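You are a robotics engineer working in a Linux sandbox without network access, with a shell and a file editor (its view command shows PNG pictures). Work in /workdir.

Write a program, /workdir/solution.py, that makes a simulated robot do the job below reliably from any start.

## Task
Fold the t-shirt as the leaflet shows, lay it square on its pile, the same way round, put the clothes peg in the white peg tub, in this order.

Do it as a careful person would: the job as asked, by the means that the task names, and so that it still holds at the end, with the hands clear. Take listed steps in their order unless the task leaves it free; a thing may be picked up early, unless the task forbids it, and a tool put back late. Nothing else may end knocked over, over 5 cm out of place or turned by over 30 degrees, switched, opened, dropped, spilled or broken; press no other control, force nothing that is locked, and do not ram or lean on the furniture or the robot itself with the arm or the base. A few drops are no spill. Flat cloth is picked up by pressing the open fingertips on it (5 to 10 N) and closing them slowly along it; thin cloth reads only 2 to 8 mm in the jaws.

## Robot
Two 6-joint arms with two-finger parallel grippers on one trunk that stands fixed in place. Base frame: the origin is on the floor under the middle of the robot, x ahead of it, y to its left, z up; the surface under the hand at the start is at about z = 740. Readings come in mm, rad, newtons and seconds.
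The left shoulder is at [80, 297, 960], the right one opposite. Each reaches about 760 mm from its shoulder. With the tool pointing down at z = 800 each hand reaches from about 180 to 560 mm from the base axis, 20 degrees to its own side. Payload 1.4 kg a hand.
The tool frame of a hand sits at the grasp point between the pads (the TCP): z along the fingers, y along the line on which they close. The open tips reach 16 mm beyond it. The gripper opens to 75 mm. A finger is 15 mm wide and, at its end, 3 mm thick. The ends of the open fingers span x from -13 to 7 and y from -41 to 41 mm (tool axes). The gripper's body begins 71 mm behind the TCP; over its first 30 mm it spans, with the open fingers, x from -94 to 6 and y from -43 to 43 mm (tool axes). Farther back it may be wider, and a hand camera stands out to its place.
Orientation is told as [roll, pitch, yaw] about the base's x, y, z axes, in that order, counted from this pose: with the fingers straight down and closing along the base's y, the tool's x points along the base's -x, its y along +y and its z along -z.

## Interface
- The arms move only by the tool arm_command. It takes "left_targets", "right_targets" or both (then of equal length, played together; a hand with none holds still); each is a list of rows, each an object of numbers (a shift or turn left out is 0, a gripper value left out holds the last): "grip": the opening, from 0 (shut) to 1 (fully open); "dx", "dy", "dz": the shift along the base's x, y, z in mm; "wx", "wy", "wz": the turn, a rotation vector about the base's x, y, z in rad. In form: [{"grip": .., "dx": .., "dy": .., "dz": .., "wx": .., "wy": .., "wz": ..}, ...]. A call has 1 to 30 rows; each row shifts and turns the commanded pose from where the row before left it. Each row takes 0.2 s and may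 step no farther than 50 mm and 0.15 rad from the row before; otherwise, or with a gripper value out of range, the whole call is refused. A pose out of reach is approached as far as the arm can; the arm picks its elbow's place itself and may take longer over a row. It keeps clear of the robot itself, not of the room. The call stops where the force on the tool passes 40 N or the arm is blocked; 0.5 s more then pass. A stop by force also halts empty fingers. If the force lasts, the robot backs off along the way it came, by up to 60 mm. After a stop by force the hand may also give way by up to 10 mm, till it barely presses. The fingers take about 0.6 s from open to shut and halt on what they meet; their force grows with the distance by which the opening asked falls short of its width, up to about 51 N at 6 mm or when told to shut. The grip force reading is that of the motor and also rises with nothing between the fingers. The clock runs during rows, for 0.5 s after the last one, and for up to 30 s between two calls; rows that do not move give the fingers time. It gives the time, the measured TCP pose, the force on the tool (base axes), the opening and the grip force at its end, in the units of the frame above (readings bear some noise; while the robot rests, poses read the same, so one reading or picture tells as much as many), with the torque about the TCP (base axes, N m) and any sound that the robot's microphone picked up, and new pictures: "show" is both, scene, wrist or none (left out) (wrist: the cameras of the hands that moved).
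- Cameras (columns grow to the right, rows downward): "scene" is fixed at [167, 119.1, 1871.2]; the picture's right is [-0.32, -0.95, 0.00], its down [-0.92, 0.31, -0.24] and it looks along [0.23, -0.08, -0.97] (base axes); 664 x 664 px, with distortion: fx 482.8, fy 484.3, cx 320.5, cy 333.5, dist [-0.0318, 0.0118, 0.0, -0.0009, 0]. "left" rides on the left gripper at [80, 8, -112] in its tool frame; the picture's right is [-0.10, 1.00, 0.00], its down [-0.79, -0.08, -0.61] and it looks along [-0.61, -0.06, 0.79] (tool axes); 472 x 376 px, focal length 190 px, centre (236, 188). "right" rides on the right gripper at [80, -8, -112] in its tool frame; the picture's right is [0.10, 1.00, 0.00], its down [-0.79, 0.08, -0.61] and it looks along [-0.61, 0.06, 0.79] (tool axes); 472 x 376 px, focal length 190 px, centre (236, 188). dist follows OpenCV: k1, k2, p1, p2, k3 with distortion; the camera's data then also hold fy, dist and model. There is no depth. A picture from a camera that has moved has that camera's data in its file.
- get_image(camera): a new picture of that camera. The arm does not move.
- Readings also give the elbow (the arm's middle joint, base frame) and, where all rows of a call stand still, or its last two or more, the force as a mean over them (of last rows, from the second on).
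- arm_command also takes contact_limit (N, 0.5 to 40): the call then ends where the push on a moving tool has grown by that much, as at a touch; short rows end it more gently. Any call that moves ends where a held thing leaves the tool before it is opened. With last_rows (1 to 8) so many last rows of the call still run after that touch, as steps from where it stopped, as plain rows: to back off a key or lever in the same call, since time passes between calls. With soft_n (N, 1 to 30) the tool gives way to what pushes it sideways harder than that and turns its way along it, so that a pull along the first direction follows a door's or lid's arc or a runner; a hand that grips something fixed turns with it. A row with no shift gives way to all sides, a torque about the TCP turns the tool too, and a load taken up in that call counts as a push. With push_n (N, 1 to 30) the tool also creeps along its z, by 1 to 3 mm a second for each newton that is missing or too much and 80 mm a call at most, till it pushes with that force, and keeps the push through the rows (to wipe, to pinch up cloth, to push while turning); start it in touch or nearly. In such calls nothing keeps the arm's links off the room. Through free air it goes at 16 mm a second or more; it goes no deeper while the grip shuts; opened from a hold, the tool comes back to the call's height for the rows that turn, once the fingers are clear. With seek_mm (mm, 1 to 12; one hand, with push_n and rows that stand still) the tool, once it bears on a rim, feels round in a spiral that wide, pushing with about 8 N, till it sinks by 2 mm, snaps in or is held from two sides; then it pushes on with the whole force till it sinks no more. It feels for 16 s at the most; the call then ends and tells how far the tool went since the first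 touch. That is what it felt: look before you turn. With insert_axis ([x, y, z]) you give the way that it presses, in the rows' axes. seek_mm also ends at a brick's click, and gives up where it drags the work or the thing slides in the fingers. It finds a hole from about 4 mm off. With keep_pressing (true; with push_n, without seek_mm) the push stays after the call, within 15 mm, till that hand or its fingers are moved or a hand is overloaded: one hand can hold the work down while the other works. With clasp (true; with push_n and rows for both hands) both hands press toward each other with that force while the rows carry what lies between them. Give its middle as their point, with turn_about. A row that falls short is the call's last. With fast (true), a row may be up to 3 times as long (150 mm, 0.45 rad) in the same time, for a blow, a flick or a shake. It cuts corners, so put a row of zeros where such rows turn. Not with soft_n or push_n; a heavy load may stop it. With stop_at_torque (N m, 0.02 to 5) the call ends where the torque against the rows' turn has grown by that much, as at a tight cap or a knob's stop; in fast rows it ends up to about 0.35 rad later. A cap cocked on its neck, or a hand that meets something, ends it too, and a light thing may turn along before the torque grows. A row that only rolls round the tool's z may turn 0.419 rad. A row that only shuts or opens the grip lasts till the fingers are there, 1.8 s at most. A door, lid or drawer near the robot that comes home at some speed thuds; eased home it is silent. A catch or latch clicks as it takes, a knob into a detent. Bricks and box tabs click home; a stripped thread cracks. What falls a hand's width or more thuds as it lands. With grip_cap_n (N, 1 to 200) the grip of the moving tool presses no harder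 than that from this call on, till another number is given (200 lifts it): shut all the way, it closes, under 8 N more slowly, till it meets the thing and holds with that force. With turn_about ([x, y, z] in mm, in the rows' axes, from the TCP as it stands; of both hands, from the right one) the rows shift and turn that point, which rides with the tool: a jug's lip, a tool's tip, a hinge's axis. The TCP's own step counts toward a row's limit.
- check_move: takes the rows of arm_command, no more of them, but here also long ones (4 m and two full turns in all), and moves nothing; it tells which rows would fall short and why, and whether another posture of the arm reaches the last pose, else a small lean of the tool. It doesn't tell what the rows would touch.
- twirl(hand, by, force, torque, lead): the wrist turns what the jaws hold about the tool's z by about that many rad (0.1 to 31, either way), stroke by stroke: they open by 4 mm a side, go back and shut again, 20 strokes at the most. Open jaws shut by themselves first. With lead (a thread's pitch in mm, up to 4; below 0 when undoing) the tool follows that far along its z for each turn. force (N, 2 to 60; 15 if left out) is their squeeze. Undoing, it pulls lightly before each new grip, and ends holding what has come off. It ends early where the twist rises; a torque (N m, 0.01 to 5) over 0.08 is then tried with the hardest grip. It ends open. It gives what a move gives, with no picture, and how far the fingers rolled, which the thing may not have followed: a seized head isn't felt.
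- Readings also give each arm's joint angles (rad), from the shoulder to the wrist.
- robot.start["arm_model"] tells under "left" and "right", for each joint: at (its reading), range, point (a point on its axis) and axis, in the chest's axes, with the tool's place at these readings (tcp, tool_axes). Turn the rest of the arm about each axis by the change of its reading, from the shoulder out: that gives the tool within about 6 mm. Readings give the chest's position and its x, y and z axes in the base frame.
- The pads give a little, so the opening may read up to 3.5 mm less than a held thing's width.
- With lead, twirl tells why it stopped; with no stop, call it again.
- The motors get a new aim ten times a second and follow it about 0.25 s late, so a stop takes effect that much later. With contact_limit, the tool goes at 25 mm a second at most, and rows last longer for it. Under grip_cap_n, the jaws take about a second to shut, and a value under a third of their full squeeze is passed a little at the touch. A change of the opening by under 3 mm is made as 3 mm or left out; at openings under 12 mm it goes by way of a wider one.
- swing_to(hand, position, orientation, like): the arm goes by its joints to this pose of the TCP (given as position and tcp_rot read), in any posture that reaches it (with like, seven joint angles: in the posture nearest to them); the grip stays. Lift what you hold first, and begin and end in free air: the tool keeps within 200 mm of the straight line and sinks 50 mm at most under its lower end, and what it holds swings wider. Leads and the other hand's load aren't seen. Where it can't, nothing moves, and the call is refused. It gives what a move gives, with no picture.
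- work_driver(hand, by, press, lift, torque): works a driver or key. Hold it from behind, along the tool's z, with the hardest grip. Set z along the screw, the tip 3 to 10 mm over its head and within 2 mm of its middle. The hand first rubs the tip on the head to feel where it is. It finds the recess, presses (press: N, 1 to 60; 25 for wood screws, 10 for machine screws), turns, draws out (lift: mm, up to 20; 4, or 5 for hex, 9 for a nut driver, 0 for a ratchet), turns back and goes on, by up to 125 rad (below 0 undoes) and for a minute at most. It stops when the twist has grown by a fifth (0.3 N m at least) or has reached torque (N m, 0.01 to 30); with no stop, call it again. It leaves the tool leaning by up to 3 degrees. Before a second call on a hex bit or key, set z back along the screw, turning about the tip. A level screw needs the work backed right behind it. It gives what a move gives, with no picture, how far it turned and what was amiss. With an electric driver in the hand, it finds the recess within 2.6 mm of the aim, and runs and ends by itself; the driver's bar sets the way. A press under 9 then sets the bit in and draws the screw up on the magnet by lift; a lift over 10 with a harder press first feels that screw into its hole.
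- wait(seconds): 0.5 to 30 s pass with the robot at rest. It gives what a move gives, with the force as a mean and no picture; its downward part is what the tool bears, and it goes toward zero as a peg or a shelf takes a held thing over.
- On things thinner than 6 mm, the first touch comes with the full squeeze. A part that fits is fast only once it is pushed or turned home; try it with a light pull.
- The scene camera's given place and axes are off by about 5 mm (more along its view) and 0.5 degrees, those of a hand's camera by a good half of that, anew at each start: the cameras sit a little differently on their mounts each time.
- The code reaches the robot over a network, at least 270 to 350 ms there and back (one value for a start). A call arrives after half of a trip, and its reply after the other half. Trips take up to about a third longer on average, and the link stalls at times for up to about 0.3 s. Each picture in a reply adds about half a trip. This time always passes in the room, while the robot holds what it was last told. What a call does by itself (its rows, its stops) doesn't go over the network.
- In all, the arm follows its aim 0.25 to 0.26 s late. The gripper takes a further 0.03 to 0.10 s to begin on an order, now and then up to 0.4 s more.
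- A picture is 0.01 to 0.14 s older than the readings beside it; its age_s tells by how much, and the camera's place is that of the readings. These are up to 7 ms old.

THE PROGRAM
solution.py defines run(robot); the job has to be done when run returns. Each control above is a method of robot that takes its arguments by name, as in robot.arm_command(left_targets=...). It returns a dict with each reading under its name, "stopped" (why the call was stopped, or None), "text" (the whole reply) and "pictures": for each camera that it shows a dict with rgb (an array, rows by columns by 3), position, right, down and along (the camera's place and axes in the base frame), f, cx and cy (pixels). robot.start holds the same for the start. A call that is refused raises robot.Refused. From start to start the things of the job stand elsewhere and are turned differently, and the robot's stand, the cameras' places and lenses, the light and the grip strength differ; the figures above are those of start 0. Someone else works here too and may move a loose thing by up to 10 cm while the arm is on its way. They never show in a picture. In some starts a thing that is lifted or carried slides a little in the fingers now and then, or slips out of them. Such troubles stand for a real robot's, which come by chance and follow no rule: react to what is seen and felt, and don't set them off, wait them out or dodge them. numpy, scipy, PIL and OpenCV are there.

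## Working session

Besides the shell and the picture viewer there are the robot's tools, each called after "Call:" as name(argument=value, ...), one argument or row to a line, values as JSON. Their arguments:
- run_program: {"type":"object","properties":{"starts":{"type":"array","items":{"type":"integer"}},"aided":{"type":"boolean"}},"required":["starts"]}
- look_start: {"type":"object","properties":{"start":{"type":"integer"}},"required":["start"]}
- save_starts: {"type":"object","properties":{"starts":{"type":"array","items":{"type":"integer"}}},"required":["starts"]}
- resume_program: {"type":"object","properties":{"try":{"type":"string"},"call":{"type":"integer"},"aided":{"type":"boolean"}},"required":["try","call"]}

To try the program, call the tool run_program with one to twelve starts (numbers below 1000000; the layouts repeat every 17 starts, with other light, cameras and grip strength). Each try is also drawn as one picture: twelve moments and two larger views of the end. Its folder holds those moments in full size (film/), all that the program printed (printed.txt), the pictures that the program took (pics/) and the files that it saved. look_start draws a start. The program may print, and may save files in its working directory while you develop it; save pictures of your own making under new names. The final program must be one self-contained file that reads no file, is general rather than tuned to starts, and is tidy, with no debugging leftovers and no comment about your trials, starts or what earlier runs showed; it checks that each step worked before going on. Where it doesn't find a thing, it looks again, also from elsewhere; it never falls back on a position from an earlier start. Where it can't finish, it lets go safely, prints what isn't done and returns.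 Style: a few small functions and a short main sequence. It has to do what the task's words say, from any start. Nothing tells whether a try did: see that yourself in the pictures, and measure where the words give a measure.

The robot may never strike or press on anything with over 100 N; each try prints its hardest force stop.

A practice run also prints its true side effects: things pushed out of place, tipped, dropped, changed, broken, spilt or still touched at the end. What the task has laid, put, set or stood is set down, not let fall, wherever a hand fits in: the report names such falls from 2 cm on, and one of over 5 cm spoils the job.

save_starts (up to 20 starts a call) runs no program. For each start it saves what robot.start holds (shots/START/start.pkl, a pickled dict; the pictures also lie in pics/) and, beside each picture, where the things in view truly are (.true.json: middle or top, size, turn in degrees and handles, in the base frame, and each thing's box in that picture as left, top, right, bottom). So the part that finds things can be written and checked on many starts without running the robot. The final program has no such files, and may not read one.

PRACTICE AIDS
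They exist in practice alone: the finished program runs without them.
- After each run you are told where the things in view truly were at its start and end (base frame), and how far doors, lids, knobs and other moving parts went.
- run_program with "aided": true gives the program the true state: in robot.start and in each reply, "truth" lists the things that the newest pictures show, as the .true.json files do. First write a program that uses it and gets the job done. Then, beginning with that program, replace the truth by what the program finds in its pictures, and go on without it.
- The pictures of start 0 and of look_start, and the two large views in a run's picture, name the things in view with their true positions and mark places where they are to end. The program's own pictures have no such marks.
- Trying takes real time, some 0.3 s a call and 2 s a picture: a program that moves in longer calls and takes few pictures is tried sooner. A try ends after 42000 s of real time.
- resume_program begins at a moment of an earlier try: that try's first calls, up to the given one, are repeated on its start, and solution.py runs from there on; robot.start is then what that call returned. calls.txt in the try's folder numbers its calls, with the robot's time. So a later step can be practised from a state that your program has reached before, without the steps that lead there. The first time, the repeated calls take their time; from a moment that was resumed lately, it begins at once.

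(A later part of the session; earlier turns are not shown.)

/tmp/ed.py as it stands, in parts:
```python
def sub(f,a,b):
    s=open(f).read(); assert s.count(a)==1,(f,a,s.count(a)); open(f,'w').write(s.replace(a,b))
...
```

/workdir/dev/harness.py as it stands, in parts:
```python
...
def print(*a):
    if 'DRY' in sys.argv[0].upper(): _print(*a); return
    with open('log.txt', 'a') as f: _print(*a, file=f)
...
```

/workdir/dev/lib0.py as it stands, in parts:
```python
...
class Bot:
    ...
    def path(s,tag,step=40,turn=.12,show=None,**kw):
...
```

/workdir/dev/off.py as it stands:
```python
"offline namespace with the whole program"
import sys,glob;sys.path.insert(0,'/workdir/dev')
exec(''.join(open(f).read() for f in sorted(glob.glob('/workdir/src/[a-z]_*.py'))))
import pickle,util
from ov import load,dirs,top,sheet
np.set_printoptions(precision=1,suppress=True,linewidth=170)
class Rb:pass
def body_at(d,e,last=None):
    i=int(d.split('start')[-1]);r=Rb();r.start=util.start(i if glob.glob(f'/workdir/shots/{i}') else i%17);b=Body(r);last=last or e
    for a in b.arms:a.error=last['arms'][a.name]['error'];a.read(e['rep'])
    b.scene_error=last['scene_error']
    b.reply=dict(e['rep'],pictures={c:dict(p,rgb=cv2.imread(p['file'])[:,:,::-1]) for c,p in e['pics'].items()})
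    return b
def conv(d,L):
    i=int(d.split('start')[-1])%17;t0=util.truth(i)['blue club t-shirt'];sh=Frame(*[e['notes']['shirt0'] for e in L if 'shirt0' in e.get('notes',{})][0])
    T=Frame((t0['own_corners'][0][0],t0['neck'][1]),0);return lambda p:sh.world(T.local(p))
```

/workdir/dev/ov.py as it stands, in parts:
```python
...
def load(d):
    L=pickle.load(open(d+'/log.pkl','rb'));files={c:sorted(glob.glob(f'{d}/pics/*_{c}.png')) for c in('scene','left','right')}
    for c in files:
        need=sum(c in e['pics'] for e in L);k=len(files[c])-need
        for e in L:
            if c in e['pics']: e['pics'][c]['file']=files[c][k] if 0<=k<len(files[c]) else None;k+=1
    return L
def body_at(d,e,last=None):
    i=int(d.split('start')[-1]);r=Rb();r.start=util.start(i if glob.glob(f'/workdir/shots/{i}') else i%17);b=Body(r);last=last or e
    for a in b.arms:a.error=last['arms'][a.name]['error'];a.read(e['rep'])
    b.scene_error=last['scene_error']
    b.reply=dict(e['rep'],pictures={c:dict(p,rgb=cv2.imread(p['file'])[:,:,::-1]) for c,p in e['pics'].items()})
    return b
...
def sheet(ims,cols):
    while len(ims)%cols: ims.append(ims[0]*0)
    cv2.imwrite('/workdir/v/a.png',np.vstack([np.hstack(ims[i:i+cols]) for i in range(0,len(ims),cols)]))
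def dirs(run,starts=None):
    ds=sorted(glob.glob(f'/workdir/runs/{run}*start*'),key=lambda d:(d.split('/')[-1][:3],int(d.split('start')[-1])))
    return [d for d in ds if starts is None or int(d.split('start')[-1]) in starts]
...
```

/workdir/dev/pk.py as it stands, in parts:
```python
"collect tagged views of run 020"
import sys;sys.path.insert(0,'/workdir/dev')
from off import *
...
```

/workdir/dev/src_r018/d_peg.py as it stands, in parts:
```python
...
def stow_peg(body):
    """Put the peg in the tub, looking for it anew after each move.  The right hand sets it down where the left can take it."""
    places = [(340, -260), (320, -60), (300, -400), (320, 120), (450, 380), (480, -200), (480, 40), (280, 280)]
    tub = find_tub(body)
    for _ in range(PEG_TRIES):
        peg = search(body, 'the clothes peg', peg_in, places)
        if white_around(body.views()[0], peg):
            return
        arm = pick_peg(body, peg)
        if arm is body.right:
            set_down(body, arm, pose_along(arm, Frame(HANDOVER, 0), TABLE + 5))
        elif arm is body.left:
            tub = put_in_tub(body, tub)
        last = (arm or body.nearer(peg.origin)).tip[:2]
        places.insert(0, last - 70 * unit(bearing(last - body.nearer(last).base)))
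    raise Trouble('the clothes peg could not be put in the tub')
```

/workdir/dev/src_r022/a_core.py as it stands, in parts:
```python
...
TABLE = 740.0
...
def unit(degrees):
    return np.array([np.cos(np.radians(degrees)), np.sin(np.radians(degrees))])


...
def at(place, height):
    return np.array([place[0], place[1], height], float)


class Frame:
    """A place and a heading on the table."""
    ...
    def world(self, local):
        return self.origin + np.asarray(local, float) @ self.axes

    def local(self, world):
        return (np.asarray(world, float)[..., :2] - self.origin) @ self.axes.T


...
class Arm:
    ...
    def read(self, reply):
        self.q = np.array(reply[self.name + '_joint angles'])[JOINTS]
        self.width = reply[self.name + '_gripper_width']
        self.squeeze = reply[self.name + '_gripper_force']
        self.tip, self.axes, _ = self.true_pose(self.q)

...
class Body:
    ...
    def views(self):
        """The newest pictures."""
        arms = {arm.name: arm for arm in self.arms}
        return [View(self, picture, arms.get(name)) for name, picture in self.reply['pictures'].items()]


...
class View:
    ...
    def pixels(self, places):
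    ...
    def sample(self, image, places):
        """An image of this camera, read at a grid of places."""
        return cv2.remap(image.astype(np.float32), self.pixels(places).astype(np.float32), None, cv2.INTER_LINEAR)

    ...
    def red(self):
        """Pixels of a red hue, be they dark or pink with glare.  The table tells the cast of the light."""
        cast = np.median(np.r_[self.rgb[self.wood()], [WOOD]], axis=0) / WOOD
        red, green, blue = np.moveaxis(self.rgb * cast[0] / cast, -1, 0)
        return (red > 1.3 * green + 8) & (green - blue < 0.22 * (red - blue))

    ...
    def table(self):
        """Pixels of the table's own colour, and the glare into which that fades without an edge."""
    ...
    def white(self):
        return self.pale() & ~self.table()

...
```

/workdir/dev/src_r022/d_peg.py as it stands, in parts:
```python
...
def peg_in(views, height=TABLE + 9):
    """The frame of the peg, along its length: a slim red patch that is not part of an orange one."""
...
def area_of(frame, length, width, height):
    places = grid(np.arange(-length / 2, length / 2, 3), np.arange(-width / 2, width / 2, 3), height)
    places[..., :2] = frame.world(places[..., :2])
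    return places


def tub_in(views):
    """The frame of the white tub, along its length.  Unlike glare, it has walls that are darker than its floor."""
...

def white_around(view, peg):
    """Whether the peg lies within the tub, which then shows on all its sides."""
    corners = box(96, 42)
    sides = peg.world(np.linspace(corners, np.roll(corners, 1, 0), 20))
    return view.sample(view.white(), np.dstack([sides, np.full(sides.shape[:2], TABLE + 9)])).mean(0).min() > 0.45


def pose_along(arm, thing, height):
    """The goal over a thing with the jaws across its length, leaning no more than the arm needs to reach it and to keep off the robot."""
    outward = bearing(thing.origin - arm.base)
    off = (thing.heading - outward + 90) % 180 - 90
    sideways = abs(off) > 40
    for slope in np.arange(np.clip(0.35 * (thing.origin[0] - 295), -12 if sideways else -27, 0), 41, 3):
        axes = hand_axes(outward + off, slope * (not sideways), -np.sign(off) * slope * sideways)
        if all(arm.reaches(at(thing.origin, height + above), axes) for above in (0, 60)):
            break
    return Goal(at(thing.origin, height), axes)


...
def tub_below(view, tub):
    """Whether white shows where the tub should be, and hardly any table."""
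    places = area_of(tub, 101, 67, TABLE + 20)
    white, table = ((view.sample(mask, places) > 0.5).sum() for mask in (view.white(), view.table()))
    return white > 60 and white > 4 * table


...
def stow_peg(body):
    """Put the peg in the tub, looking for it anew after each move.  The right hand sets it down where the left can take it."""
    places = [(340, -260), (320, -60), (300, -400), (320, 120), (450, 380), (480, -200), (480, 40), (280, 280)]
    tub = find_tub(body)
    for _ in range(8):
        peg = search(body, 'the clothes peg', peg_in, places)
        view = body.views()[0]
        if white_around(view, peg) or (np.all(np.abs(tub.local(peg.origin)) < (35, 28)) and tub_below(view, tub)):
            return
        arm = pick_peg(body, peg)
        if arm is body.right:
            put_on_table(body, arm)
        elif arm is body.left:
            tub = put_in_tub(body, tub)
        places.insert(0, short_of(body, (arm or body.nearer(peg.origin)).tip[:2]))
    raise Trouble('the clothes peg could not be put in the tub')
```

```bash
cd /workdir; cat dev/pk.py; sed -n 175,275p runs/025_start1017/log.txt | cut -c1-150 | sed -n 38,75p; python - <<'E'
import sys;sys.path.insert(0,'/workdir/dev')
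from pk import *
d='runs/025_start1017';L=load(d)
ims=[]
for k,e in enumerate(L):
    if k>=120 and e['pics']:
        v=body_at(d,e).views()[0]
        im=cv2.cvtColor(np.uint8(v.rgb),cv2.COLOR_RGB2BGR);cv2.putText(im,f"{k+1} {e['who']}",(3,18),0,.6,(0,0,255),2);ims.append(im)
sheet(ims[:12],4)
E
```

```text
"collect tagged views of run 020"
import sys;sys.path.insert(0,'/workdir/dev')
from off import *
def tagged(R,tags,starts=None):
    for d in dirs(R,starts):
        L=load(d);cv=conv(d,L);T={};s=int(d.split('start')[-1])
        for k,e in enumerate(L):
            for t in e['rep'].get('truth',[]):
                if 'clothes' in t['name']: T['peg']=Frame(cv(t['centre']),t['yaw'])
                if 'peg tub' in t['name']: T['tub']=Frame(cv(t.get('centre') or t['top']),t['yaw'])
            if e.get('notes',{}).get('tag') in tags: yield s,k,e['notes']['tag'],body_at(d,e).views(),dict(T)
120 pick_peg  t=360.7 T=58395 l tip [416.3  12.4 799.1] miss [ 1.5 -0.9  5.1] F [-1.7, 1.1, -2.5] w 18.2 22.5 
121 travel    t=366.3 T=58412 l tip [558.  519.7 844.7] miss [-3.8  3.7 -5.3] F [-12.3, -6.1, -1.9] w 18.2 22.0 
122 bring     t=368.4 T=58419 l tip [565.2 515.6 798.9] miss [ 3.4 -0.4  2.9] F [0.9, 0.5, 3.5] w 18.2 21.6 
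   tub_below True
123 set_down  t=370.5 T=58425 l tip [562.2 514.4 763.3] miss [ 0.4 -1.6 -0.7] F [1.4, 0.3, 3.0] w 18.2 22.4 
124 set_down  t=372.1 T=58431 l tip [559.2 514.5 747.3] miss [-2.6 -1.5 -0.7] F [-5.3, -3.6, 4.8] w 18.2 21.9 
125 set_down  t=375.0 T=58440 l tip [568.1 516.2 861. ] miss [6.3 0.2 3. ] F [-12.2, -8.0, -1.5] w 29.2 0.1 
126 travel    t=379.0 T=58450 l tip [453.6 469.4 999.3] miss [0.5 2.1 9.3] F [5.8, 3.2, 2.6] w 75.0 0.1 
   see clothes (array([571.2, 519.7]), np.float64(90.7)) true None
   white_around False
   tub_below False
127 travel    t=383.3 T=58460 l tip [575.5 516.7 850.5] miss [ 4.3 -3.  -3.5] F [-4.1, -2.0, 0.4] w 51.1 0.0 
   see clothes (array([561.5, 520.5]), np.float64(89.3)) true None
128 pick_peg  t=385.7 T=58465 l tip [558. 518. 783.] miss [-3.5 -2.6 -6. ] F [2.0, 0.0, 2.9] w 48.1 0.0 
   see clothes (array([562. , 522.1]), np.float64(89.1)) true None
129 pick_peg  t=387.7 T=58470 l tip [562.9 521.1 763.6] miss [ 0.9 -1.   3.6] F [0.2, -0.9, 3.8] w 48.1 0.5 
130 pick_peg  t=389.4 T=58475 l tip [570.3 523.2 760.4] miss [ 8.3  1.1 16.4] F [-4.2, -3.0, 7.6] w 48.1 0.4 
131 pick_peg  t=390.9 T=58480 l tip [570.5 523.3 760.7] miss [ 8.6  1.2 16.7] F [3.1, 2.1, 8.9] w 48.1 0.2 
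132 pick_peg  t=393.6 T=58487 l tip [581.3 523.2 766.4] miss [19.4  1.1 22.4] F [-2.1, -1.2, 6.5] w 5.3 2.0 
133 pick_peg  t=395.3 T=58491 l tip [561.9 520.5 781.1] miss [ -0.1  -1.6 -12.9] F [-0.1, 0.0, -3.7] w 0.0 17.2 
134 pick_peg  t=397.2 T=58495 l tip [566.2 524.  849.9] miss [ 4.2  1.9 -4.1] F [0.1, -0.2, -1.9] w 48.8 0.1 
135 travel    t=401.1 T=58503 l tip [450.8 473.9 988.4] miss [-1.1  0.4 -1.6] F [10.3, 5.1, 4.9] w 74.8 0.0 
   see clothes (array([588. , 522.5]), np.float64(96.4)) true None
   white_around False
136 travel    t=405.6 T=58511 l tip [590.1 521.7 850.9] miss [ 2.1 -0.8 -3.1] F [-4.9, -3.1, 0.6] w 48.5 0.0 
   see clothes (array([576.4, 522.4]), np.float64(95.9)) true None
137 pick_peg  t=408.1 T=58516 l tip [568.2 518.3 778.7] miss [ -8.2  -4.1 -10.3] F [1.4, 1.3, 3.0] w 48.5 0.2 
   see clothes (array([578. , 524.7]), np.float64(94.1)) true None
138 pick_peg  t=410.1 T=58521 l tip [574.9 522.4 753.9] miss [-3.1 -2.3 -6.1] F [1.2, 0.0, 3.5] w 48.5 0.0 
139 pick_peg  t=411.8 T=58526 l tip [575.6 524.  752.4] miss [-2.4 -0.7  8.4] F [-8.2, -5.4, 7.0] w 48.5 0.0 
140 pick_peg  t=413.3 T=58530 l tip [584.1 524.9 752.7] miss [6.1 0.2 8.7] F [-11.9, -5.9, 5.7] w 48.5 0.1 
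141 pick_peg  t=415.8 T=58538 l tip [586.6 527.3 750.9] miss [8.6 2.6 6.9] F [4.6, 2.9, 7.2] w 29.2 22.2 
142 pick_peg  t=417.4 T=58544 l tip [578.  524.6 786.3] miss [ 0.  -0.1 -7.7] F [1.9, 0.6, -4.1] w 21.4 20.7 
143 travel    t=419.4 T=58550 l tip [562.6 516.4 849.5] miss [ 0.8  0.4 -0.5] F [9.3, 6.3, -0.8] w 21.2 22.6 
144 bring     t=421.7 T=58556 l tip [559.6 514.9 791.3] miss [-2.2 -1.1 -4.7] F [0.5, 1.7, 2.2] w 21.2 22.8 
   tub_below True
145 set_down  t=423.8 T=58563 l tip [561.7 516.3 774.1] miss [-0.1  0.3 10.1] F [2.4, 1.4, 6.4] w 21.4 23.9 
146 set_down  t=425.6 T=58568 l tip [567.6 515.9 758.6] miss [ 5.8 -0.1 10.6] F [2.8, 3.6, 8.2] w 24.8 28.7 
```

View /workdir/v/a.png

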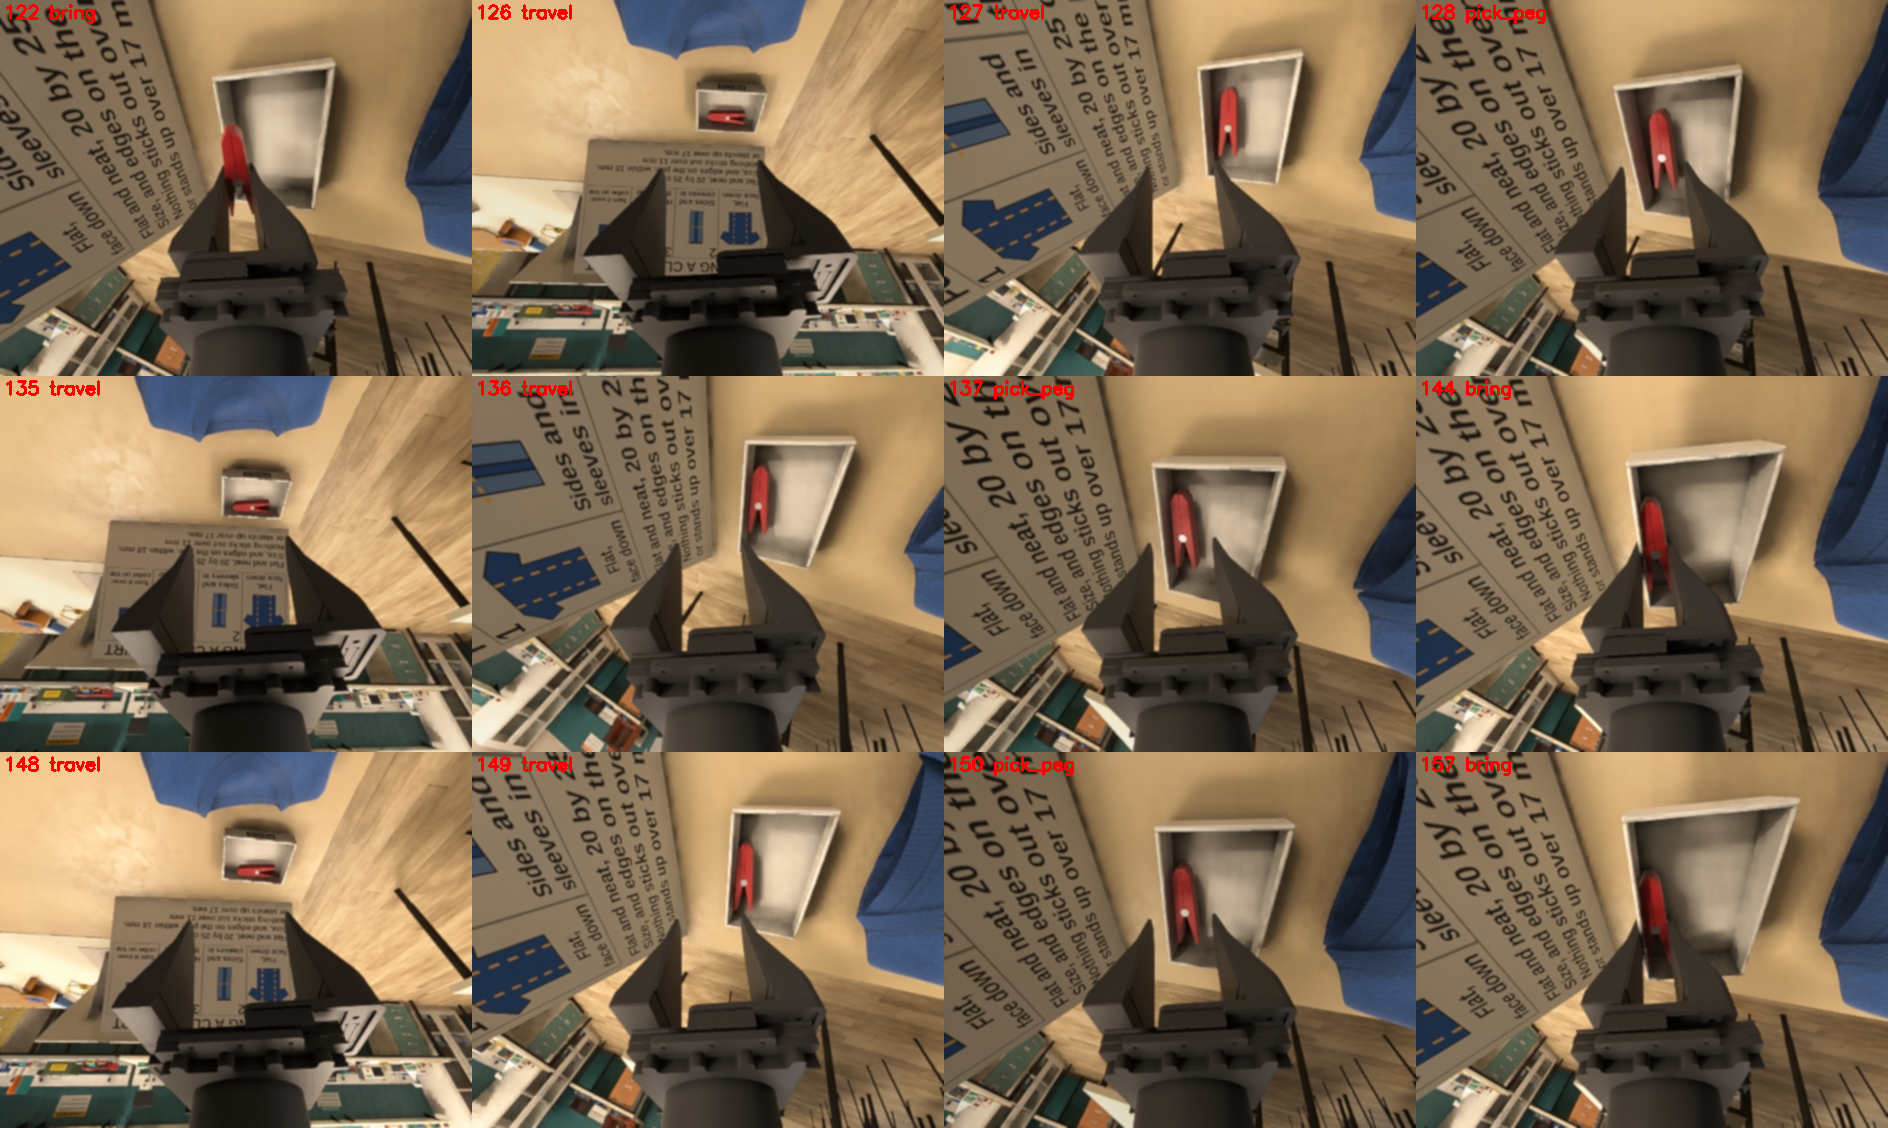

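```bash
cd /workdir; cat dev/off.py; python - <<'E'
import sys;sys.path.insert(0,'/workdir/dev')
from pk import *
ims=[]
for d in dirs('025',None):
    L=load(d)
    ks=[k for k,e in enumerate(L) if k>0 and L[k-1]['who'] in('set_down',) and L[k-1]['moved']==['left'] and e['pics']]
    for k in ks:
        v=body_at(d,L[k]).views()[0]
        peg=peg_in([v]); tub=tub_in([v])
        if peg is None: print(d,k,'no peg'); continue
        print(d[-4:],k+1,'around',white_around(v,peg),'tub',tub and (tub.local(peg.origin).round(), tub_below(v,tub)))
        c=v.pixels(at(peg.origin,750)).astype(int)
        im=cv2.cvtColor(np.uint8(v.rgb),cv2.COLOR_RGB2BGR)
        m=np.uint8(np.dstack([v.white(),v.table(),v.red()])*255)
        cut=lambda a: cv2.resize(cv2.getRectSubPix(a,(110,100),tuple(map(float,c))),None,fx=2,fy=2)
        im=np.hstack([cut(im),cut(m)]);cv2.putText(im,d[-4:],(3,18),0,.6,(0,0,255),2);ims.append(im)
sheet(ims,4)
E
```

```text
"offline namespace with the whole program"
import sys,glob;sys.path.insert(0,'/workdir/dev')
exec(''.join(open(f).read() for f in sorted(glob.glob('/workdir/src/[a-z]_*.py'))))
import pickle,util
from ov import load,dirs,top,sheet
np.set_printoptions(precision=1,suppress=True,linewidth=170)
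class Rb:pass
def body_at(d,e,last=None):
    i=int(d.split('start')[-1]);r=Rb();r.start=util.start(i if glob.glob(f'/workdir/shots/{i}') else i%17);b=Body(r);last=last or e
    for a in b.arms:a.error=last['arms'][a.name]['error'];a.read(e['rep'])
    b.scene_error=last['scene_error']
    b.reply=dict(e['rep'],pictures={c:dict(p,rgb=cv2.imread(p['file'])[:,:,::-1]) for c,p in e['pics'].items()})
    return b
def conv(d,L):
    i=int(d.split('start')[-1])%17;t0=util.truth(i)['blue club t-shirt'];sh=Frame(*[e['notes']['shirt0'] for e in L if 'shirt0' in e.get('notes',{})][0])
    T=Frame((t0['own_corners'][0][0],t0['neck'][1]),0);return lambda p:sh.world(T.local(p))
1003 123 around True tub None
1004 122 around True tub None
1005 132 around True tub None
1006 134 around True tub None
1007 118 around True tub None
1008 119 around True tub None
1009 130 around True tub None
1010 125 around True tub None
1013 125 around True tub None
1016 122 around True tub None
1017 126 around False tub None
1017 148 around False tub None
1017 161 around True tub None
1018 138 around True tub None
```

View /workdir/v/a.png

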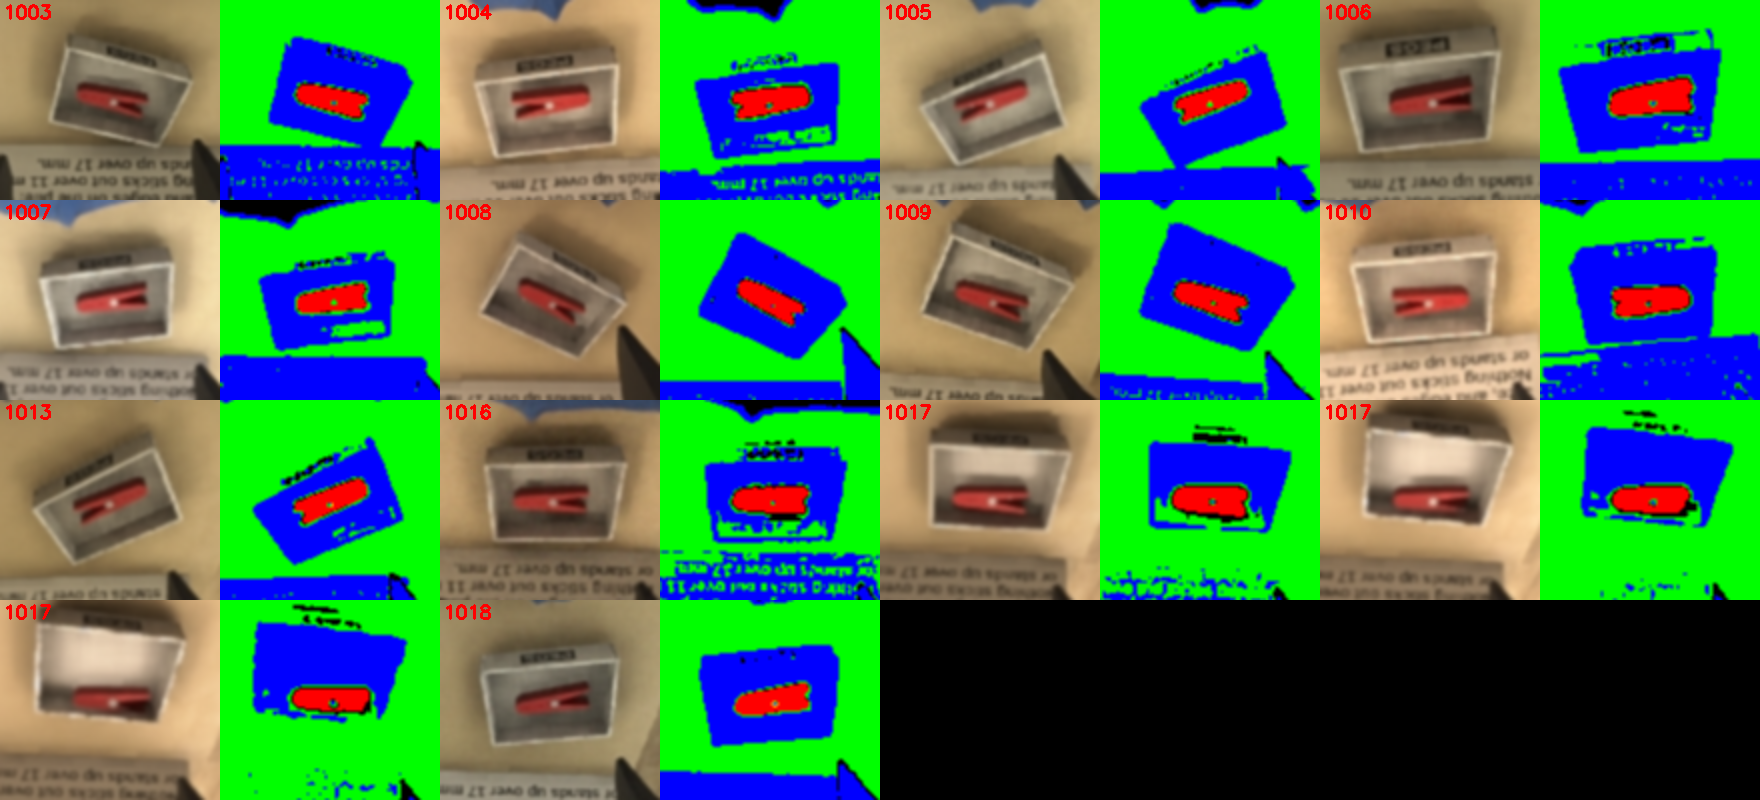

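```bash
cd /workdir; ls dev; cut -c1-300 dev/states.py | head -20; cat dev/x11.py; cat dev/mkstates.py 2>/dev/null; cat dev/wd.py; head -5 runs/025_start1006/calls.txt | cut -c1-200; tail -3 runs/025_start1006/calls.txt | cut -c1-200
```

```text
a_core_r012.py
air.py
air2.py
b_cloth_r012.py
bl.py
bl2.py
build.py
cal.pkl
dr.sh
dry.py
e1.py
e2.py
ed.py
fin.py
fit0.py
fit1.py
fit2.py
fit3.py
fit4.py
fit5.py
flt.awk
fr2.py
fric.py
h2.py
harness.py
hl.py
hp.py
hq.py
hue.pkl
hue.py
k5.py
k6.py
kin.py
ld.py
lg.py
lib0.py
lib4.py
lp.py
mkstate.py
moved.py
off.py
ov.py
ov2.py
pa.py
pegtest.py
pk.py
pl.py
pr.py
pr2.py
pv.py
pw.py
q1.py
raw.py
rs.py
sd.py
seq.py
sheet.py
sq.py
src_r018
src_r019
src_r021
src_r022
st.py
states.py
sv.py
t.py
tab.py
tcal.py
tr.py
util.py
wd.py
wp.py
x1.py
x10.py
x11.py
x2.py
x3.py
x4.py
x5.py
x6.py
x7.py
x8.py
x9.py
import base64, zlib
STATES = pickle.loads(zlib.decompress(base64.b64decode('eJztnXdYE03X8OmgIjcCAoIFxYIiCBZU5HZWUIMUla7SewgdQu+9S5GigIqgIgL2AopOQMWGDemIIkVAukoAG29INhi8kUTf5/q+532uhz/I7szO2TOzcyZn5rdnEsiWcjSGifxnmCzhlywRy+6KN3XBJ6uGkY+sLZNj2a0c3RwskmOZ8ckYxI7Davwvls3Uxd41ebwAm52lFZ58xOycHCvo4Gbv5CVtbO7oYilt72aHtzF1cTH1

def restore(robot):
    global CONV, BODY, SHIRT0, TRUE
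    s = min(STATES, key=lambda s: abs(s['t'] - robot.start['t']) + np.abs(np.array(robot.start['left_joint angles'])[JOINTS] - s['arms']['left']['q']).sum() * 20)
    robot.start.setdefault('arm_model', s['model']); robot.start.setdefault('chest position', [0, 0, 960.])
    body = BODY = Body(robot); body.scene_error = s['scene_error']
    for a in body.arms:
        o = s['arms'][a.name]
        a.error, a.height_error, a.order, a.aim, a.lag, a.slack, a.goal = o['error'], o['height'], o['order'], o['aim'], o['lag'], o['slack'], Goal(*o['goal'])
        a.grip = a.goal.grip; a.read(robot.start)
    SHIRT0 = Frame(*s['shirt0']); T = Frame((s['t0']['own_corners'][0][0], s['t0']['neck'][1]), 0); CONV = lambda p: SHIRT0.world(T.local(p))
    TRUE = Frame(CONV(s['true_pile']['centre']), s['true_pile']['yaw'] + 90 + SHIRT0.heading)
    print('resumed', s['start'], s['stage'], s['t'], robot.start['t'])
    return body, Frame(*s['pile']), Frame(*s['pack'][:2]), s['pack'][2], s
def where(body, tag):
    t = true_shirt(body.reply); l, r = (a.tip for a in body.arms); fr = Frame((l + r) / 2, bearing(l - r) - 90); z = (l[2] + r[2]) / 2
    f = lambda p: np.r_[fr.local(CONV(p)), p[2] - z].round().astype(int).tolist()
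    print('   where', tag, 't', round(body.reply['t'], 1), 'hem', *map(f, t['own_corners'][:2]), 'cuffs', *map(f, t['own_corners'][2:]), 'neck', f(t['neck']), 'z', round(z - PILE))
def run(robot):
    body, pile, pack, size, s = restore(robot)
    v = size[1] / 2 - 14; span = size[0] - 34
    way = (8, TABLE + 50, 0), (40, TABLE + 130, -5), (85, TABLE + 205, -20), (95, PILE + span + 42, -35)
    for back, height, lean in way:
        carry(body, pack, v, [((span - size[0] / 2 - back, 0, height), lean)], show='both'); where(body, 'lift')
    for _ in range(2):
        body.move({arm: [Goal()] * 10 for arm in body.arms}, show='both'); where(body, 'wait')
    way = way_down(body, pile, v, span, 0, 0)
    for step in way:
        carry(body, pile, v, [step], step=30, show='both'); where(body, 'down')
"widths along the strip, the pack and the laid shirt"
import sys;sys.path.insert(0,'/workdir/dev')
from pk import *
def prof(views,fr,us,th,level=CLOTH):
    p,n=outline_of(views,th,level);p=fr.local(p);n=n@fr.axes.T;o=[]
    for s in 1,-1:
        o.append([np.median(s*p[m,1]) if (m:=(s*n[:,1]>.7)&(abs(p[:,0]-u)<12)&(abs(s*p[:,1]-100)<45)).sum()>2 else np.nan for u in us])
    return np.array(o)
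S=[];P=[];Q=[];Z=[]
for d in dirs(sys.argv[1]):
    L=load(d);N=lambda t:[k for k,e in enumerate(L) if t in e.get('notes',{})]
    if len(N('pack'))<2: continue
    V=lambda k,n:[v for e in L[k-n+1:k+1] if e['pics'] for v in body_at(d,e).views()]
    k=N('strip')[-1];s=prof(V(k,3),Frame(*L[k]['notes']['strip'][:2]),[-220,-150,-75,0,60,120,160,200],16);S.append(s)
    k=N('pack')[0];p=prof(V(k,2),Frame(*L[k]['notes']['pack'][:2]),[-90,-45,0,40,80],18);P.append(p)
    k=N('pack')[-1];q=prof(V(k,2),Frame(*L[k]['notes']['pack'][:2]),[90,45,0,-40,-80],18);Q.append(q)
    k=[k for k in N('offsets') if L[k]['who']=='travel'][0];z=prof(V(k,2),Frame(*L[N('pilefit')[0]]['notes']['pilefit'][:2]),[-90,-45,0,40,80],10,PILE+4);Z.append(z)
    f=lambda a:' '.join(f'{x:3.0f}' for x in a.sum(0))
    print(d[-3:],'strip',f(s),'| pack',f(p),'| turned',f(q),'| laid',f(z))
np.set_printoptions(precision=0)
for A in S,P,Q,Z: print(np.nanmean(A,0).tolist().__repr__()[:0],np.nanmean(A,0)[0],np.nanmean(A,0)[1])
1 3.0 s arm_command
2 6.8 s arm_command
3 11.3 s arm_command
4 15.2 s arm_command
5 19.0 s arm_command
135 392.6 s arm_command
136 396.9 s arm_command
137 399.9 s arm_command
```

```bash
cd /workdir; cat > dev/intub.py <<'E'
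import sys;sys.path.insert(0,'/workdir/dev')
from pk import *
def share(view, peg, outer=(85,50)):
    rays = peg.world([np.linspace((42, 15) * unit(angle), outer * unit(angle), 40) for angle in range(0, 360, 10)])
    return np.mean(view.sample(view.white(), np.dstack([rays, np.full(rays.shape[:2], TABLE + 9)])).max(1) > 0.5)
pos,neg=[],[]
for R in '019','021','022','025':
  for d in dirs(R,None):
    try: L=load(d)
    except Exception: continue
    for k,e in enumerate(L):
        if k>90 and e['pics'] and e['who']=='travel' and len(e['moved'])==1 and e['arms'][e['moved'][0]]['tip'][2]>950:
            try: v=body_at(d,e).views()[0]
            except Exception: continue
            peg=peg_in([v])
            if peg is None: continue
            (pos if peg.origin[0]>510 and peg.origin[1]>250 else neg).append((round(share(v,peg),2),d[5:],k+1))
print(len(pos),sorted(pos)[:10]);print(len(neg),sorted(neg)[-8:])
E
python dev/intub.py
```

```text
36 [(np.float64(0.92), 'dir/runs/025_start1017', 161), (np.float64(0.94), 'dir/runs/025_start1017', 148), (np.float64(0.97), 'dir/runs/025_start1017', 126), (np.float64(1.0), 'dir/runs/021_start103', 118), (np.float64(1.0), 'dir/runs/021_start104', 124), (np.float64(1.0), 'dir/runs/021_start105', 122), (np.float64(1.0), 'dir/runs/021_start108', 139), (np.float64(1.0), 'dir/runs/021_start109', 118), (np.float64(1.0), 'dir/runs/021_start110', 113), (np.float64(1.0), 'dir/runs/021_start112', 117)]
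139 [(np.float64(0.25), 'dir/runs/022_start108', 99), (np.float64(0.25), 'dir/runs/022_start117', 96), (np.float64(0.25), 'dir/runs/025_start1006', 108), (np.float64(0.25), 'dir/runs/025_start1009', 102), (np.float64(0.25), 'dir/runs/025_start1018', 104), (np.float64(0.28), 'dir/runs/021_start105', 97), (np.float64(0.28), 'dir/runs/022_start117', 92), (np.float64(0.39), 'dir/runs/021_start105', 110)][ WARN:0@0.360] global loadsave.cpp:275 findDecoder imread_(''): can't open/read file: check file path/integrity
[ WARN:0@0.365] global loadsave.cpp:275 findDecoder imread_(''): can't open/read file: check file path/integrity
[ WARN:0@0.368] global loadsave.cpp:275 findDecoder imread_(''): can't open/read file: check file path/integrity
[ WARN:0@0.370] global loadsave.cpp:275 findDecoder imread_(''): can't open/read file: check file path/integrity
[ WARN:0@0.373] global loadsave.cpp:275 findDecoder imread_(''): can't open/read file: check file path/integrity
[ WARN:0@0.375] global loadsave.cpp:275 findDecoder imread_(''): can't open/read file: check file path/integrity
[ WARN:0@0.377] global loadsave.cpp:275 findDecoder imread_(''): can't open/read file: check file path/integrity
[ WARN:0@0.379] global loadsave.cpp:275 findDecoder imread_(''): can't open/read file: check file path/integrity
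[ WARN:0@0.381] global loadsave.cpp:275 findDecoder imread_(''): can't open/read file: check file path/integrity
[ WARN:0@0.383] global loadsave.cpp:275 findDecoder imread_(''): can't open/read file: check file path/integrity
[ WARN:0@0.385] global loadsave.cpp:275 findDecoder imread_(''): can't open/read file: check file path/integrity
[ WARN:0@0.387] global loadsave.cpp:275 findDecoder imread_(''): can't open/read file: check file path/integrity
[ WARN:0@0.411] global loadsave.cpp:275 findDecoder imread_(''): can't open/read file: check file path/integrity
[ WARN:0@0.414] global loadsave.cpp:275 findDecoder imread_(''): can't open/read file: check file path/integrity
[ WARN:0@0.416] global loadsave.cpp:275 findDecoder imread_(''): can't open/read file: check file path/integrity
[ WARN:0@0.418] global loadsave.cpp:275 findDecoder imread_(''): can't open/read file: check file path/integrity
[ WARN:0@0.422] global loadsave.cpp:275 findDecoder imread_(''): can't open/read file: check file path/integrity
[ WARN:0@0.424] global loadsave.cpp:275 findDecoder imread_(''): can't open/read file: check file path/integrity
[ WARN:0@0.426] global loadsave.cpp:275 findDecoder imread_(''): can't open/read file: check file path/integrity
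[ WARN:0@0.428] global loadsave.cpp:275 findDecoder imread_(''): can't open/read file: check file path/integrity
[ WARN:0@0.451] global loadsave.cpp:275 findDecoder imread_(''): can't open/read file: check file path/integrity
[ WARN:0@0.456] global loadsave.cpp:275 findDecoder imread_(''): can't open/read file: check file path/integrity
[ WARN:0@0.459] global loadsave.cpp:275 findDecoder imread_(''): can't open/read file: check file path/integrity
[ WARN:0@0.461] global loadsave.cpp:275 findDecoder imread_(''): can't open/read file: check file path/integrity
[ WARN:0@0.463] global loadsave.cpp:275 findDecoder imread_(''): can't open/read file: check file path/integrity
[ WARN:0@0.464] global loadsave.cpp:275 findDecoder imread_(''): can't open/read file: check file path/integrity
[ WARN:0@0.466] global loadsave.cpp:275 findDecoder imread_(''): can't open/read file: check file path/integrity
[ WARN:0@0.469] global loadsave.cpp:275 findDecoder imread_(''): can't open/read file: check file path/integrity
[ WARN:0@0.489] global loadsave.cpp:275 findDecoder imread_(''): can't open/read file: check file path/integrity
[ WARN:0@0.491] global loadsave.cpp:275 findDecoder imread_(''): can't open/read file: check file path/integrity
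[ WARN:0@0.493] global loadsave.cpp:275 findDecoder imread_(''): can't open/read file: check file path/integrity
[ WARN:0@0.518] global loadsave.cpp:275 findDecoder imread_(''): can't open/read file: check file path/integrity
[ WARN:0@0.520] global loadsave.cpp:275 findDecoder imread_(''): can't open/read file: check file path/integrity
[ WARN:0@0.523] global loadsave.cpp:275 findDecoder imread_(''): can't open/read file: check file path/integrity
[ WARN:0@0.549] global loadsave.cpp:275 findDecoder imread_(''): can't open/read file: check file path/integrity
[ WARN:0@0.552] global loadsave.cpp:275 findDecoder imread_(''): can't open/read file: check file path/integrity
[ WARN:0@0.554] global loadsave.cpp:275 findDecoder imread_(''): can't open/read file: check file path/integrity
[ WARN:0@0.556] global loadsave.cpp:275 findDecoder imread_(''): can't open/read file: check file path/integrity
[ WARN:0@0.558] global loadsave.cpp:275 findDecoder imread_(''): can't open/read file: check file path/integrity
[ WARN:0@0.559] global loadsave.cpp:275 findDecoder imread_(''): can't open/read file: check file path/integrity
[ WARN:0@0.561] global loadsave.cpp:275 findDecoder imread_(''): can't open/read file: check file path/integrity
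[ WARN:0@0.584] global loadsave.cpp:275 findDecoder imread_(''): can't open/read file: check file path/integrity
[ WARN:0@0.586] global loadsave.cpp:275 findDecoder imread_(''): can't open/read file: check file path/integrity
[ WARN:0@0.589] global loadsave.cpp:275 findDecoder imread_(''): can't open/read file: check file path/integrity
[ WARN:0@0.591] global loadsave.cpp:275 findDecoder imread_(''): can't open/read file: check file path/integrity
[ WARN:0@0.593] global loadsave.cpp:275 findDecoder imread_(''): can't open/read file: check file path/integrity
[ WARN:0@0.594] global loadsave.cpp:275 findDecoder imread_(''): can't open/read file: check file path/integrity
[ WARN:0@0.596] global loadsave.cpp:275 findDecoder imread_(''): can't open/read file: check file path/integrity
[ WARN:0@0.598] global loadsave.cpp:275 findDecoder imread_(''): can't open/read file: check file path/integrity
[ WARN:0@0.626] global loadsave.cpp:275 findDecoder imread_(''): can't open/read file: check file path/integrity
[ WARN:0@0.628] global loadsave.cpp:275 findDecoder imread_(''): can't open/read file: check file path/integrity
[ WARN:0@0.630] global loadsave.cpp:275 findDecoder imread_(''): can't open/read file: check file path/integrity
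[ WARN:0@0.632] global loadsave.cpp:275 findDecoder imread_(''): can't open/read file: check file path/integrity
[ WARN:0@0.640] global loadsave.cpp:275 findDecoder imread_(''): can't open/read file: check file path/integrity
[ WARN:0@0.642] global loadsave.cpp:275 findDecoder imread_(''): can't open/read file: check file path/integrity
[ WARN:0@0.644] global loadsave.cpp:275 findDecoder imread_(''): can't open/read file: check file path/integrity
[ WARN:0@0.646] global loadsave.cpp:275 findDecoder imread_(''): can't open/read file: check file path/integrity
[ WARN:0@0.648] global loadsave.cpp:275 findDecoder imread_(''): can't open/read file: check file path/integrity
[ WARN:0@0.671] global loadsave.cpp:275 findDecoder imread_(''): can't open/read file: check file path/integrity
[ WARN:0@0.706] global loadsave.cpp:275 findDecoder imread_(''): can't open/read file: check file path/integrity
[ WARN:0@0.711] global loadsave.cpp:275 findDecoder imread_(''): can't open/read file: check file path/integrity
[ WARN:0@0.713] global loadsave.cpp:275 findDecoder imread_(''): can't open/read file: check file path/integrity
[ WARN:0@0.754] global loadsave.cpp:275 findDecoder imread_(''): can't open/read file: check file path/integrity
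[ WARN:0@0.759] global loadsave.cpp:275 findDecoder imread_(''): can't open/read file: check file path/integrity
[ WARN:0@0.762] global loadsave.cpp:275 findDecoder imread_(''): can't open/read file: check file path/integrity
[ WARN:0@0.764] global loadsave.cpp:275 findDecoder imread_(''): can't open/read file: check file path/integrity
[ WARN:0@0.767] global loadsave.cpp:275 findDecoder imread_(''): can't open/read file: check file path/integrity
[ WARN:0@0.769] global loadsave.cpp:275 findDecoder imread_(''): can't open/read file: check file path/integrity
[ WARN:0@0.771] global loadsave.cpp:275 findDecoder imread_(''): can't open/read file: check file path/integrity
[ WARN:0@0.807] global loadsave.cpp:275 findDecoder imread_(''): can't open/read file: check file path/integrity
[ WARN:0@0.810] global loadsave.cpp:275 findDecoder imread_(''): can't open/read file: check file path/integrity
[ WARN:0@0.812] global loadsave.cpp:275 findDecoder imread_(''): can't open/read file: check file path/integrity
[ WARN:0@0.814] global loadsave.cpp:275 findDecoder imread_(''): can't open/read file: check file path/integrity
[ WARN:0@0.817] global loadsave.cpp:275 findDecoder imread_(''): can't open/read file: check file path/integrity
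[ WARN:0@0.819] global loadsave.cpp:275 findDecoder imread_(''): can't open/read file: check file path/integrity
[ WARN:0@0.820] global loadsave.cpp:275 findDecoder imread_(''): can't open/read file: check file path/integrity
[ WARN:0@0.822] global loadsave.cpp:275 findDecoder imread_(''): can't open/read file: check file path/integrity
```

```bash
cd /workdir; python - <<'E' 2>&1 | grep -v WARN
import sys; sys.path.insert(0,'dev')
from ed import *
f='src/d_peg.py'
cut(f,"def white_around","def pose_along",'''def white_around(view, peg):
    """Whether the peg lies within the tub, which then shows whichever way one goes from it."""
    rays = peg.world([np.linspace((42, 15) * unit(angle), (85, 50) * unit(angle), 40) for angle in range(0, 360, 10)])
    white = view.sample(view.white(), np.dstack([rays, np.full(rays.shape[:2], TABLE + 9)])) > 0.5
    return white.any(1).mean() > 0.8


''')
sub(f,'''        view = body.views()[0]
        if white_around(view, peg) or (np.all(np.abs(tub.local(peg.origin)) < (35, 28)) and tub_below(view, tub)):
''','''        if white_around(body.views()[0], peg):
''')
from pk import *
import re
o=[]
for R in '021','022','025':
  for d in dirs(R,None):
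    L=load(d); T=re.findall(r'see peg tub \(array\(\[([\d. ]+), ([\d. ]+)\]\), np.int64\((-?\d+)\)',open(d+'/log.txt').read())
    if not T: continue
    tub=Frame((float(T[-1][0]),float(T[-1][1])),float(T[-1][2]))
    for k,e in enumerate(L):
        if e['who']=='bring' and e['moved']==['left'] and e['pics']:
            v=body_at(d,e).views()[0];places = area_of(tub, 101, 67, TABLE + 20)
            w,t=((v.sample(m, places) > 0.5).sum() for m in (v.white(), v.table()));o.append((round(t/w,2),int(w),d[-4:]))
print(sorted(o)[-10:], min(x[1] for x in o))
E
cat dev/mkstate.py
```

```text
[(np.float64(0.02), 589, '1005'), (np.float64(0.02), 599, 't104'), (np.float64(0.03), 558, 't116'), (np.float64(0.03), 561, '1007'), (np.float64(0.03), 572, '1010'), (np.float64(0.03), 576, '1004'), (np.float64(0.03), 584, 't103'), (np.float64(0.03), 608, '1017'), (np.float64(0.04), 558, 't114'), (np.float64(0.05), 517, '1017')] 517
"mkstate.py R:start ... -> dev/states.py with the state after the fold is pinched"
import sys,base64,zlib;sys.path.insert(0,'/workdir/dev')
from pk import *
S=[]
for a in sys.argv[1:]:
    R,s=a.split(':');d=dirs(R,[int(s)])[0];L=load(d);st=util.start(int(s))
    N=lambda t:[e['notes'][t] for e in L if t in e.get('notes',{})]
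    k1=[k for k,e in enumerate(L) if e['who']=='carry'][0]-1;k0=[k for k,e in enumerate(L) if 'pilefit' in e.get('notes',{})][0]
    T=[t for e in L[:k0+1] for t in e['rep'].get('truth',[]) if 'folded' in t['name'] and t['centre'][2]>760][-1]
    for k in k0,k1:
        S.append(dict(start=int(s),stage='pinched' if k==k1 else 'found',t=L[k]['t'],arms=L[k]['arms'],scene_error=L[k]['scene_error'],pile=N('pilefit')[0][:2],pack=N('pack')[-1],shirt0=N('shirt0')[0],
            t0=[t for t in st['truth'] if 'club' in t['name']][0] if 'truth' in st else util.truth(int(s))['blue club t-shirt'],model=st['arm_model'],true_pile=T))
    print(d,'found',k0+1,'pinched',k1+1,L[k1]['t'])
open('dev/states.py','w').write('import base64, zlib\nSTATES = pickle.loads(zlib.decompress(base64.b64decode(%r)))\n'%base64.b64encode(zlib.compress(pickle.dumps(S))).decode()+'''
def restore(robot):
    global CONV, BODY, SHIRT0, TRUE
    s = min(STATES, key=lambda s: abs(s['t'] - robot.start['t']) + np.abs(np.array(robot.start['left_joint angles'])[JOINTS] - s['arms']['left']['q']).sum() * 20)
    robot.start.setdefault('arm_model', s['model']); robot.start.setdefault('chest position', [0, 0, 960.])
    body = BODY = Body(robot); body.scene_error = s['scene_error']
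    for a in body.arms:
        o = s['arms'][a.name]
        a.error, a.height_error, a.order, a.aim, a.lag, a.slack, a.goal = o['error'], o['height'], o['order'], o['aim'], o['lag'], o['slack'], Goal(*o['goal'])
        a.grip = a.goal.grip; a.read(robot.start)
    SHIRT0 = Frame(*s['shirt0']); T = Frame((s['t0']['own_corners'][0][0], s['t0']['neck'][1]), 0); CONV = lambda p: SHIRT0.world(T.local(p))
    TRUE = Frame(CONV(s['true_pile']['centre']), s['true_pile']['yaw'] + 90 + SHIRT0.heading)
    print('resumed', s['start'], s['stage'], s['t'], robot.start['t'])
    return body, Frame(*s['pile']), Frame(*s['pack'][:2]), s['pack'][2], s
''')
```

```bash
cd /workdir; ls runs/025_start1010/film; python - <<'E'
import cv2,numpy as np,glob
for s in 1010,:
    print(cv2.imread(f'runs/025_start{s}/film.png').shape,[ (f.split('/')[-1],cv2.imread(f).shape) for f in sorted(glob.glob(f'runs/025_start{s}/film/*'))][-3:])
E
```

```text
00_0s.png
01_23s.png
02_48s.png
03_66s.png
04_94s.png
05_113s.png
06_143s.png
07_171s.png
08_218s.png
09_261s.png
10_324s.png
11_366s.png
(1000, 1280, 3) [('09_261s.png', (400, 640, 3)), ('10_324s.png', (400, 640, 3)), ('11_366s.png', (400, 640, 3))]
```

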